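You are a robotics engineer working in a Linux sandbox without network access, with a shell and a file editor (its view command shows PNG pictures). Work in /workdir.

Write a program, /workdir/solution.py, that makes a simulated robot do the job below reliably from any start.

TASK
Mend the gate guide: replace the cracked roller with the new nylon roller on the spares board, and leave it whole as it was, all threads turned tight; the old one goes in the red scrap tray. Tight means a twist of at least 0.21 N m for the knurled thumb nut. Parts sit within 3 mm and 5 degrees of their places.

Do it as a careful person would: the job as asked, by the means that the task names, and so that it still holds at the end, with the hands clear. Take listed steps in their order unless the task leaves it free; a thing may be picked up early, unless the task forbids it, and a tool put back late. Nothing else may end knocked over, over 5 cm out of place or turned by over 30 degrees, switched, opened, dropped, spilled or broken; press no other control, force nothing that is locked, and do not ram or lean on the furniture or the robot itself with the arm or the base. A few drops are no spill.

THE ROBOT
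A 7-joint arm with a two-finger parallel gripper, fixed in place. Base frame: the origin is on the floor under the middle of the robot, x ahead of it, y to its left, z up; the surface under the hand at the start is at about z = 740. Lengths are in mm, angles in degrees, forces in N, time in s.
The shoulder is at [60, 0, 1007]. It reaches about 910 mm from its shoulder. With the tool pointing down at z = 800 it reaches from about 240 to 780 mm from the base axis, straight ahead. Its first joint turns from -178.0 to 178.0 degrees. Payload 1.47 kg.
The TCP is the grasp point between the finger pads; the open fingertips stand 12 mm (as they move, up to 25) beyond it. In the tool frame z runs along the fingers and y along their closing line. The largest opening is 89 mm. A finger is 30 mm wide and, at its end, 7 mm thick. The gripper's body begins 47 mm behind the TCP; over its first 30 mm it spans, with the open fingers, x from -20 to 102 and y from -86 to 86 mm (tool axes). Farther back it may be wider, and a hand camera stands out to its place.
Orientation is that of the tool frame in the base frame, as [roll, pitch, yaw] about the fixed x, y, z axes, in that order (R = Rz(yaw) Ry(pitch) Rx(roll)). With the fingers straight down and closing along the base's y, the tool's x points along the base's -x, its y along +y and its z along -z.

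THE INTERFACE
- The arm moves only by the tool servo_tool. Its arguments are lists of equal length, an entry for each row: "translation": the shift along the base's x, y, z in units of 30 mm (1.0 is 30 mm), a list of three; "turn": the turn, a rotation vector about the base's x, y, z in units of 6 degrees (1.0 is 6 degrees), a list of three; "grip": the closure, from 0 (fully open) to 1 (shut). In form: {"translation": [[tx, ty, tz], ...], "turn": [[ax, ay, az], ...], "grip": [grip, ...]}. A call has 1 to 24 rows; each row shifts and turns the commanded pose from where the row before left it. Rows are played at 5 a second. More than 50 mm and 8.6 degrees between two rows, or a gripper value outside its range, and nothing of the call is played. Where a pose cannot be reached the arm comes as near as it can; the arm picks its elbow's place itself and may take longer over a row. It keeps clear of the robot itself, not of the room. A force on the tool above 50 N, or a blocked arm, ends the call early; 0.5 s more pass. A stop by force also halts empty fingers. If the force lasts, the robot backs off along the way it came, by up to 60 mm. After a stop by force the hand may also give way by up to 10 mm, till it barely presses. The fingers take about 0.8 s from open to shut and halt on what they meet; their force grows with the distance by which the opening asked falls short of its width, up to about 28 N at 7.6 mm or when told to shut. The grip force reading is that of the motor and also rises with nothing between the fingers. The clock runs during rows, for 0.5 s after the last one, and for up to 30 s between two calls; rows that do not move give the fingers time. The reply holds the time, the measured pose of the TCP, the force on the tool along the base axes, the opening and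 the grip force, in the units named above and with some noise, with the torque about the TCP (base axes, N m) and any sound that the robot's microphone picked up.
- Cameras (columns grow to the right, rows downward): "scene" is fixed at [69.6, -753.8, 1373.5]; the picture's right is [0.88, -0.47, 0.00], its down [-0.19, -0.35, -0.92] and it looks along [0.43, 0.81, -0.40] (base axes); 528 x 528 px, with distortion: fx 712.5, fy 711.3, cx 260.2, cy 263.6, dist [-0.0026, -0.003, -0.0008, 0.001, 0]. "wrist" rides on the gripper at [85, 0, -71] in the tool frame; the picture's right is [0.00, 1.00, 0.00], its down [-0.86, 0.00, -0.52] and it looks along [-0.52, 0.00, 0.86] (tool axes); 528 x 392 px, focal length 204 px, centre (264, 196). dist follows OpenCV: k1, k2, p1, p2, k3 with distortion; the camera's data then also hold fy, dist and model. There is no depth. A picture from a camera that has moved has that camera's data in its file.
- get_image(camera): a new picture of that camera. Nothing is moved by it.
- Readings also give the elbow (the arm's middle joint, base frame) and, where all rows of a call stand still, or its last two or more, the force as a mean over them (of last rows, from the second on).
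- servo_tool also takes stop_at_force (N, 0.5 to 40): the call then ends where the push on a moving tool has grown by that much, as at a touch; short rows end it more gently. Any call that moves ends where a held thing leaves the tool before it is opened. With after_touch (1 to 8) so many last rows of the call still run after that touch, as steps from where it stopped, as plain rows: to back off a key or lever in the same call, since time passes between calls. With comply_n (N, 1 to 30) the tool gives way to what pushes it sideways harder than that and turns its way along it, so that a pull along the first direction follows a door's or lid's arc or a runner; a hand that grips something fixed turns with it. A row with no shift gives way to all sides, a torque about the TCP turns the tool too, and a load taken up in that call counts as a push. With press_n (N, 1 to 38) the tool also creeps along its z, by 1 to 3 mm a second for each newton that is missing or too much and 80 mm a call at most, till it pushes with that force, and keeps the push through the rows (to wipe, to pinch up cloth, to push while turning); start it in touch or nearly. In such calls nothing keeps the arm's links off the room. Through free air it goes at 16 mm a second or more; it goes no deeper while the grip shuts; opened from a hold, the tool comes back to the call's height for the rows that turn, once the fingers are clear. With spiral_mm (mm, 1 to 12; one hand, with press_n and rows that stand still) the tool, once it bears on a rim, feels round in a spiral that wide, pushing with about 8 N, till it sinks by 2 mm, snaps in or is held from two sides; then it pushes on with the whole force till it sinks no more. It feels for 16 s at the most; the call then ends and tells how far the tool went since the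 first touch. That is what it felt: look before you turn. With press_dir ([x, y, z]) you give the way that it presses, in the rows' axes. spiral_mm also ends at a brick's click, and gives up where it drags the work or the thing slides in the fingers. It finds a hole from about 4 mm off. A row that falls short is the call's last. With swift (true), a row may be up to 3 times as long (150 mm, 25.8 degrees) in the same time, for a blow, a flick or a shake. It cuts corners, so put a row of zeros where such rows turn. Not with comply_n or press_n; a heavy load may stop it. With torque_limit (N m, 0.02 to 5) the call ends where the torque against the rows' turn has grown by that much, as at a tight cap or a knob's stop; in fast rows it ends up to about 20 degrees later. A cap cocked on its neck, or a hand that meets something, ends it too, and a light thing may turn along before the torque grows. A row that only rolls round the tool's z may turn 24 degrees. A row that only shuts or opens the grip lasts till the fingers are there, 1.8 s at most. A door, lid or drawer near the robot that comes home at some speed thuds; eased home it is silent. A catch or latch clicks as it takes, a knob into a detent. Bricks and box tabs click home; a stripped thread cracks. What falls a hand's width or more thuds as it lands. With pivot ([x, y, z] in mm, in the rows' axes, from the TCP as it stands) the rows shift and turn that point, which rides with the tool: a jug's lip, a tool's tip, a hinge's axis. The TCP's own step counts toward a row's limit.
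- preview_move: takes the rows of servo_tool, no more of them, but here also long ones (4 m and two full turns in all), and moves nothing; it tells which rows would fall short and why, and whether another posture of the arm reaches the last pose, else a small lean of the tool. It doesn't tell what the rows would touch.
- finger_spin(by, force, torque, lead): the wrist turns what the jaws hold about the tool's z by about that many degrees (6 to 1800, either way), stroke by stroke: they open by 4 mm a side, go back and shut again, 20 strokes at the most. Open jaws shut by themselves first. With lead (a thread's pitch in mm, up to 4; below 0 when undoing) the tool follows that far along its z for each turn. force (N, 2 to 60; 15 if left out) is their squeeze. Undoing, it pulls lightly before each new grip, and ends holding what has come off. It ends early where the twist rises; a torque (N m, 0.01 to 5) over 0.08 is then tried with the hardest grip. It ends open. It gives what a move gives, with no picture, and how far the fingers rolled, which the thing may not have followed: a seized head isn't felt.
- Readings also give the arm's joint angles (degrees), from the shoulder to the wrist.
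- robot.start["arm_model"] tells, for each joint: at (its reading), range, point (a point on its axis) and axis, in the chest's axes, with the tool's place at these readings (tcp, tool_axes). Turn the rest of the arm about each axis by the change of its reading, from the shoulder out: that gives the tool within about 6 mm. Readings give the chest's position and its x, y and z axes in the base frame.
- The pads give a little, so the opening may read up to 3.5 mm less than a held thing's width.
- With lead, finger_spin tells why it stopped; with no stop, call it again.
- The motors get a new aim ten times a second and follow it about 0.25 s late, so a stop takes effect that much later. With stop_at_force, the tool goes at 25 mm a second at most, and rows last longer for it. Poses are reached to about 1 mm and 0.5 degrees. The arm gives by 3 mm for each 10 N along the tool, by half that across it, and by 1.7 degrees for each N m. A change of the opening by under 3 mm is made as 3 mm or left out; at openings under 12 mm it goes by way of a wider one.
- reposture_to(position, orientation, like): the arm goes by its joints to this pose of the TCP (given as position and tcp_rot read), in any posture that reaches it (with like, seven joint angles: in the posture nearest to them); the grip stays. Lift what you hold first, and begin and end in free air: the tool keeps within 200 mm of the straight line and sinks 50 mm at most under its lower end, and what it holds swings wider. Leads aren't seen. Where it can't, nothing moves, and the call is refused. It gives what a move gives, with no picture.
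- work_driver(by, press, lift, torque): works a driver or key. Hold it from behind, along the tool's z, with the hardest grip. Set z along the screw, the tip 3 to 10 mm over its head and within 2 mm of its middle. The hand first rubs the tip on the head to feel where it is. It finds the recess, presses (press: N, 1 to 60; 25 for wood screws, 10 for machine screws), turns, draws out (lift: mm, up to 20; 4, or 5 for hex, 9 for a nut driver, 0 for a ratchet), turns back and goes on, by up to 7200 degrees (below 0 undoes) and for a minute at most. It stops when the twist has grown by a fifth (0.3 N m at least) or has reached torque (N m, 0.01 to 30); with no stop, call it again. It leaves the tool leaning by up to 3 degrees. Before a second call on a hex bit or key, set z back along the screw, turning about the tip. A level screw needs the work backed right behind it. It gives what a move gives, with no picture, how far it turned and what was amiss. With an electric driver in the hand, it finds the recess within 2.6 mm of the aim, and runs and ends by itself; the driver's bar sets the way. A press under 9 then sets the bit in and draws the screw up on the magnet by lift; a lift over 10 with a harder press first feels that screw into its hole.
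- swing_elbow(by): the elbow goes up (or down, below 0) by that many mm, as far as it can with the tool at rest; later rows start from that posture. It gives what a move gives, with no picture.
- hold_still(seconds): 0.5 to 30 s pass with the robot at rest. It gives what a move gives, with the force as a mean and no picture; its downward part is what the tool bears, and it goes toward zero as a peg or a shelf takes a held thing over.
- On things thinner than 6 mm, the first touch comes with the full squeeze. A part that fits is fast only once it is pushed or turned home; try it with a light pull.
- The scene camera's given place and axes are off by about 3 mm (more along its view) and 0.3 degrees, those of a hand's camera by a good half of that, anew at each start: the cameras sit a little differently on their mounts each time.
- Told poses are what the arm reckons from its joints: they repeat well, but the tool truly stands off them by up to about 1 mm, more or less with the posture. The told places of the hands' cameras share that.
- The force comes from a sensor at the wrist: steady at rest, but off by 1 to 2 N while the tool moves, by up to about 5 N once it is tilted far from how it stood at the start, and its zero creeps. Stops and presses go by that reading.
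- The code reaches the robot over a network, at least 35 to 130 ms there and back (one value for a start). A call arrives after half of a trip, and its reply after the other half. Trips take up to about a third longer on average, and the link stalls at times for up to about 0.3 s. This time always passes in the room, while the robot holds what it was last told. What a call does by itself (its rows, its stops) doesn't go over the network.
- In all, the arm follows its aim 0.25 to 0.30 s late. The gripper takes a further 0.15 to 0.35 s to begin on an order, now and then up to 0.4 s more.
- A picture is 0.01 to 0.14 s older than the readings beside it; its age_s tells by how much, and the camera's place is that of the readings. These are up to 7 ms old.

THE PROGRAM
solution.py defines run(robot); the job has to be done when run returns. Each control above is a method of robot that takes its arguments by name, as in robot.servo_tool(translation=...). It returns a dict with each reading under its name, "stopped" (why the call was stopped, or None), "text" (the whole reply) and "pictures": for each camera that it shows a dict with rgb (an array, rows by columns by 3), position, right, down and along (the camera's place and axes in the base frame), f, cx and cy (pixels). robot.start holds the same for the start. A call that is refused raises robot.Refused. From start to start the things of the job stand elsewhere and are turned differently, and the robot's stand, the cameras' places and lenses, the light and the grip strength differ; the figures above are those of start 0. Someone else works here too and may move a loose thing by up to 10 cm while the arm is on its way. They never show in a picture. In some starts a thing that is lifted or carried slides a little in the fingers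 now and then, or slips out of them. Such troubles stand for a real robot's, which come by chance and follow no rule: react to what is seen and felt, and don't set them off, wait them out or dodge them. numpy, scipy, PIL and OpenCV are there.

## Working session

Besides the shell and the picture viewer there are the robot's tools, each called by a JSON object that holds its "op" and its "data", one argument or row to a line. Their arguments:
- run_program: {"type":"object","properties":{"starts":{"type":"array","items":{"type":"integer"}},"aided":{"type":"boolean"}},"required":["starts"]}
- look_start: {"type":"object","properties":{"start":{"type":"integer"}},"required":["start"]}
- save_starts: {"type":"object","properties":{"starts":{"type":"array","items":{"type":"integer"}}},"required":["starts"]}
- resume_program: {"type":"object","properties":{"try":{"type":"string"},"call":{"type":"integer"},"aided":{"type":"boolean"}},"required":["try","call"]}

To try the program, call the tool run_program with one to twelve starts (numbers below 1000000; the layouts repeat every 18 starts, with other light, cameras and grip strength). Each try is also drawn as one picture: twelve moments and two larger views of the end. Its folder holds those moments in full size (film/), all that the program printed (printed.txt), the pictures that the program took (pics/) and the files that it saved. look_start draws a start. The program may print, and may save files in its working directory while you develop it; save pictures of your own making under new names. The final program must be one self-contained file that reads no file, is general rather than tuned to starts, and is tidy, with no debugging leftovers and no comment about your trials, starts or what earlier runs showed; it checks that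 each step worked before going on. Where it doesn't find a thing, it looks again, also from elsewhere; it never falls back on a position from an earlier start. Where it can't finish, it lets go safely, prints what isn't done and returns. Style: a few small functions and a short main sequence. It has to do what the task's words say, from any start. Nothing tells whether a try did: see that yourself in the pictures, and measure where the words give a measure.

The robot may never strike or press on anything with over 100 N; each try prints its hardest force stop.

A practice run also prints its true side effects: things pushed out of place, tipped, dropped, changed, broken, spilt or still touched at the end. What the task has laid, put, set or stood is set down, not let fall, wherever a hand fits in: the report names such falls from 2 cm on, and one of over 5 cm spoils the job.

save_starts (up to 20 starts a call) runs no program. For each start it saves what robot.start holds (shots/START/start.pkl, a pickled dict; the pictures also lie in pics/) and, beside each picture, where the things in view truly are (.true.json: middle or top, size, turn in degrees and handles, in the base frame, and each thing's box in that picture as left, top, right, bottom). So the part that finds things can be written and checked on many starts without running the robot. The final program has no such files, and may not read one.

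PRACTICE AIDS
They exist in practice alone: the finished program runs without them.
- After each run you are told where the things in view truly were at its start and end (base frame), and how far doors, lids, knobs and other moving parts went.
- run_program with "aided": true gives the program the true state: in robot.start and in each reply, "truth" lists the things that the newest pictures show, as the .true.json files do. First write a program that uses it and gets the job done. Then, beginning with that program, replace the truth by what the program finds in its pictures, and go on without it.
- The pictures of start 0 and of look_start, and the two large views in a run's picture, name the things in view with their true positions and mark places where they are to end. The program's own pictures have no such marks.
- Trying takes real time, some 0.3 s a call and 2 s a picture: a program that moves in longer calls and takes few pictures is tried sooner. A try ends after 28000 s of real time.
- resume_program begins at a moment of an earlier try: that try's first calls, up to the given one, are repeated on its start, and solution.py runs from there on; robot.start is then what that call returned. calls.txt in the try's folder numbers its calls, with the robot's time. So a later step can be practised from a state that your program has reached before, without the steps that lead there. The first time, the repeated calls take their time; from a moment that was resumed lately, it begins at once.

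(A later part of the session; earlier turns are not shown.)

View /workdir/runs/048_start312/film.png

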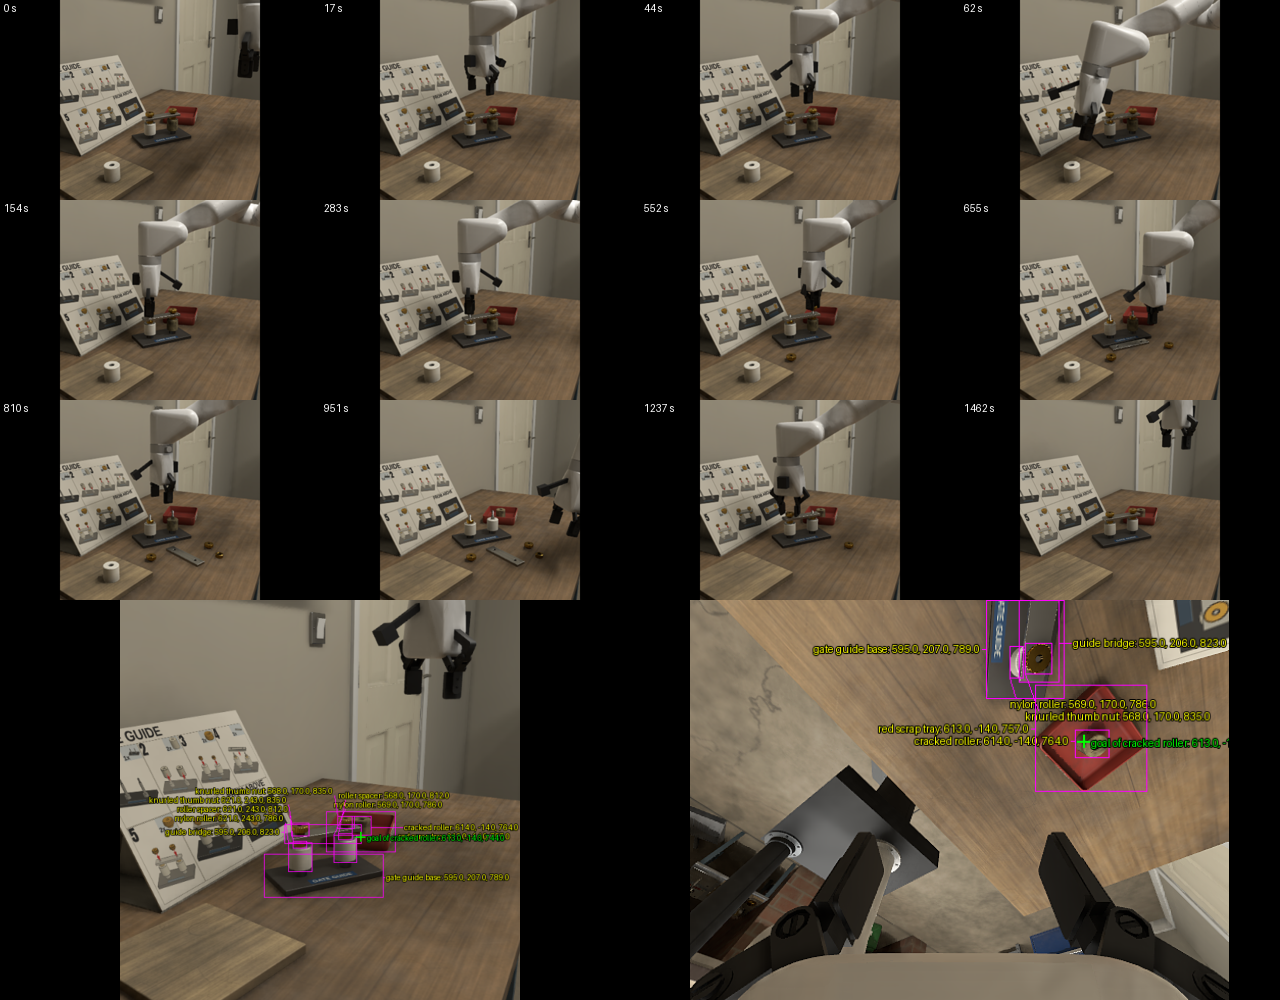

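View /workdir/runs/048_start315/film.png

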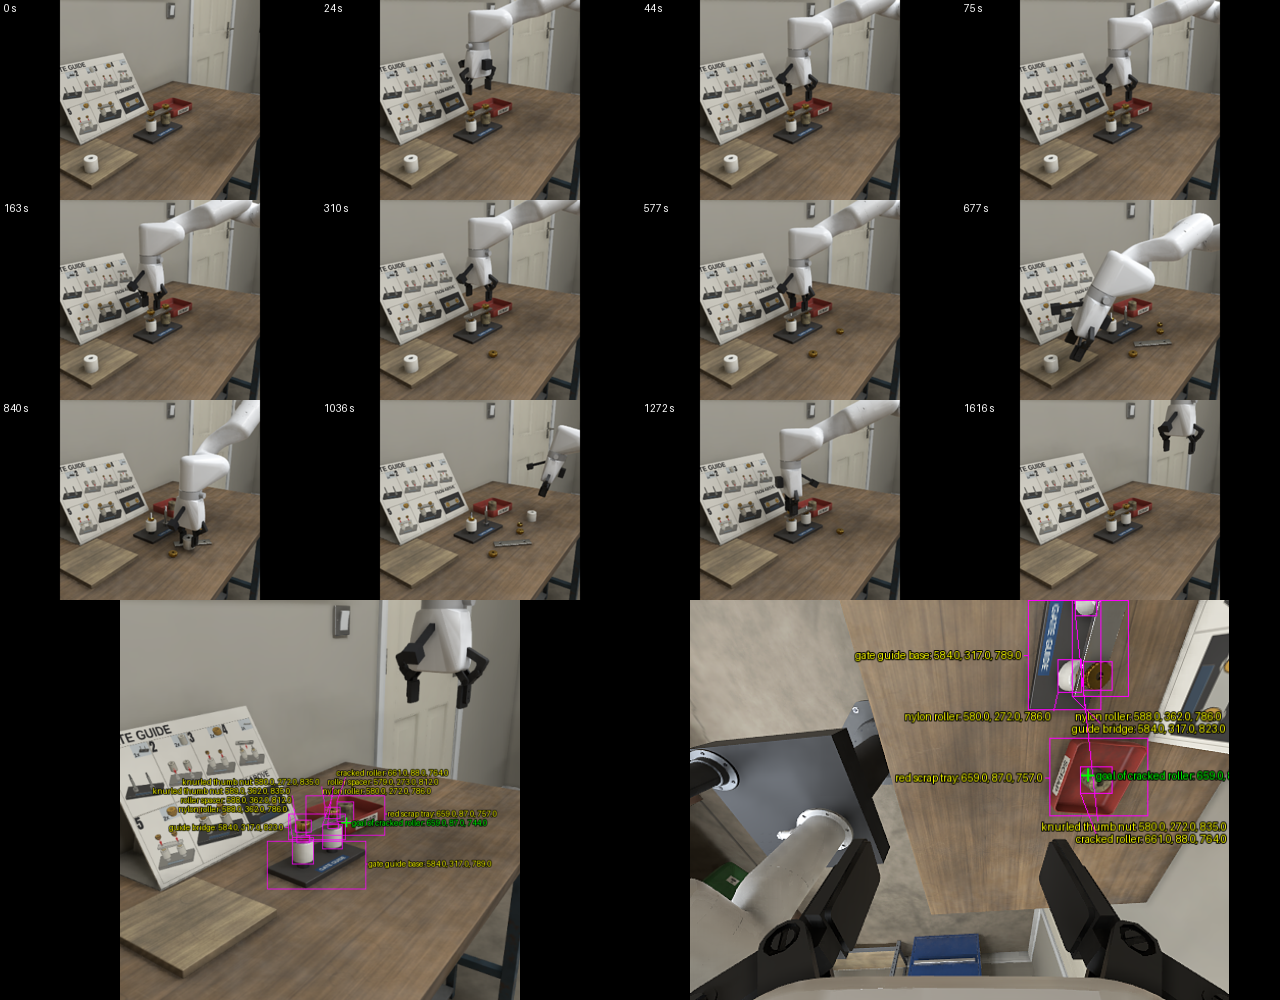

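```bash
cd /workdir && for d in runs/047_* runs/048_*; do cmp -s $d/solution.py solution.py && s=same || s=DIFF; echo "$d $s | $(tr '\n' '|' < $d/printed.txt)"; done; grep -nE "open\(|truth|pickle|imwrite|\.save|import os|import json" solution.py | grep -v "arm.open\|self.open\|def open"
```

```text
runs/047_start300 same | put on the new roller: it has moved|put on the bridge: the fingers don't hold it|The gate guide is mended.|
runs/047_start301 same | The gate guide is mended.|
runs/047_start302 same | The gate guide is mended.|
runs/047_start303 same | The gate guide is mended.|
runs/047_start304 same | take off the thumb nut: the fingers don't hold it|put the cracked roller in the scrap tray: the fingers don't hold it|The gate guide is mended.|
runs/047_start305 same | The gate guide is mended.|
runs/047_start306 same | put on the bridge: it has moved|The gate guide is mended.|
runs/047_start307 same | The gate guide is mended.|
runs/047_start308 same | The gate guide is mended.|
runs/047_start309 same | put the cracked roller in the scrap tray: the fingers don't hold it|The gate guide is mended.|
runs/047_start310 same | The gate guide is mended.|
runs/047_start311 same | The gate guide is mended.|
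runs/048_start312 same | take off the bridge: the fingers don't hold it|The gate guide is mended.|
runs/048_start313 same | The gate guide is mended.|
runs/048_start314 same | The gate guide is mended.|
runs/048_start315 same | put on the new roller: the fingers don't hold it|put on the new roller: it doesn't go onto its stud|The gate guide is mended.|
runs/048_start316 same | The gate guide is mended.|
runs/048_start317 same | put on the new roller: it has moved|The gate guide is mended.|
```

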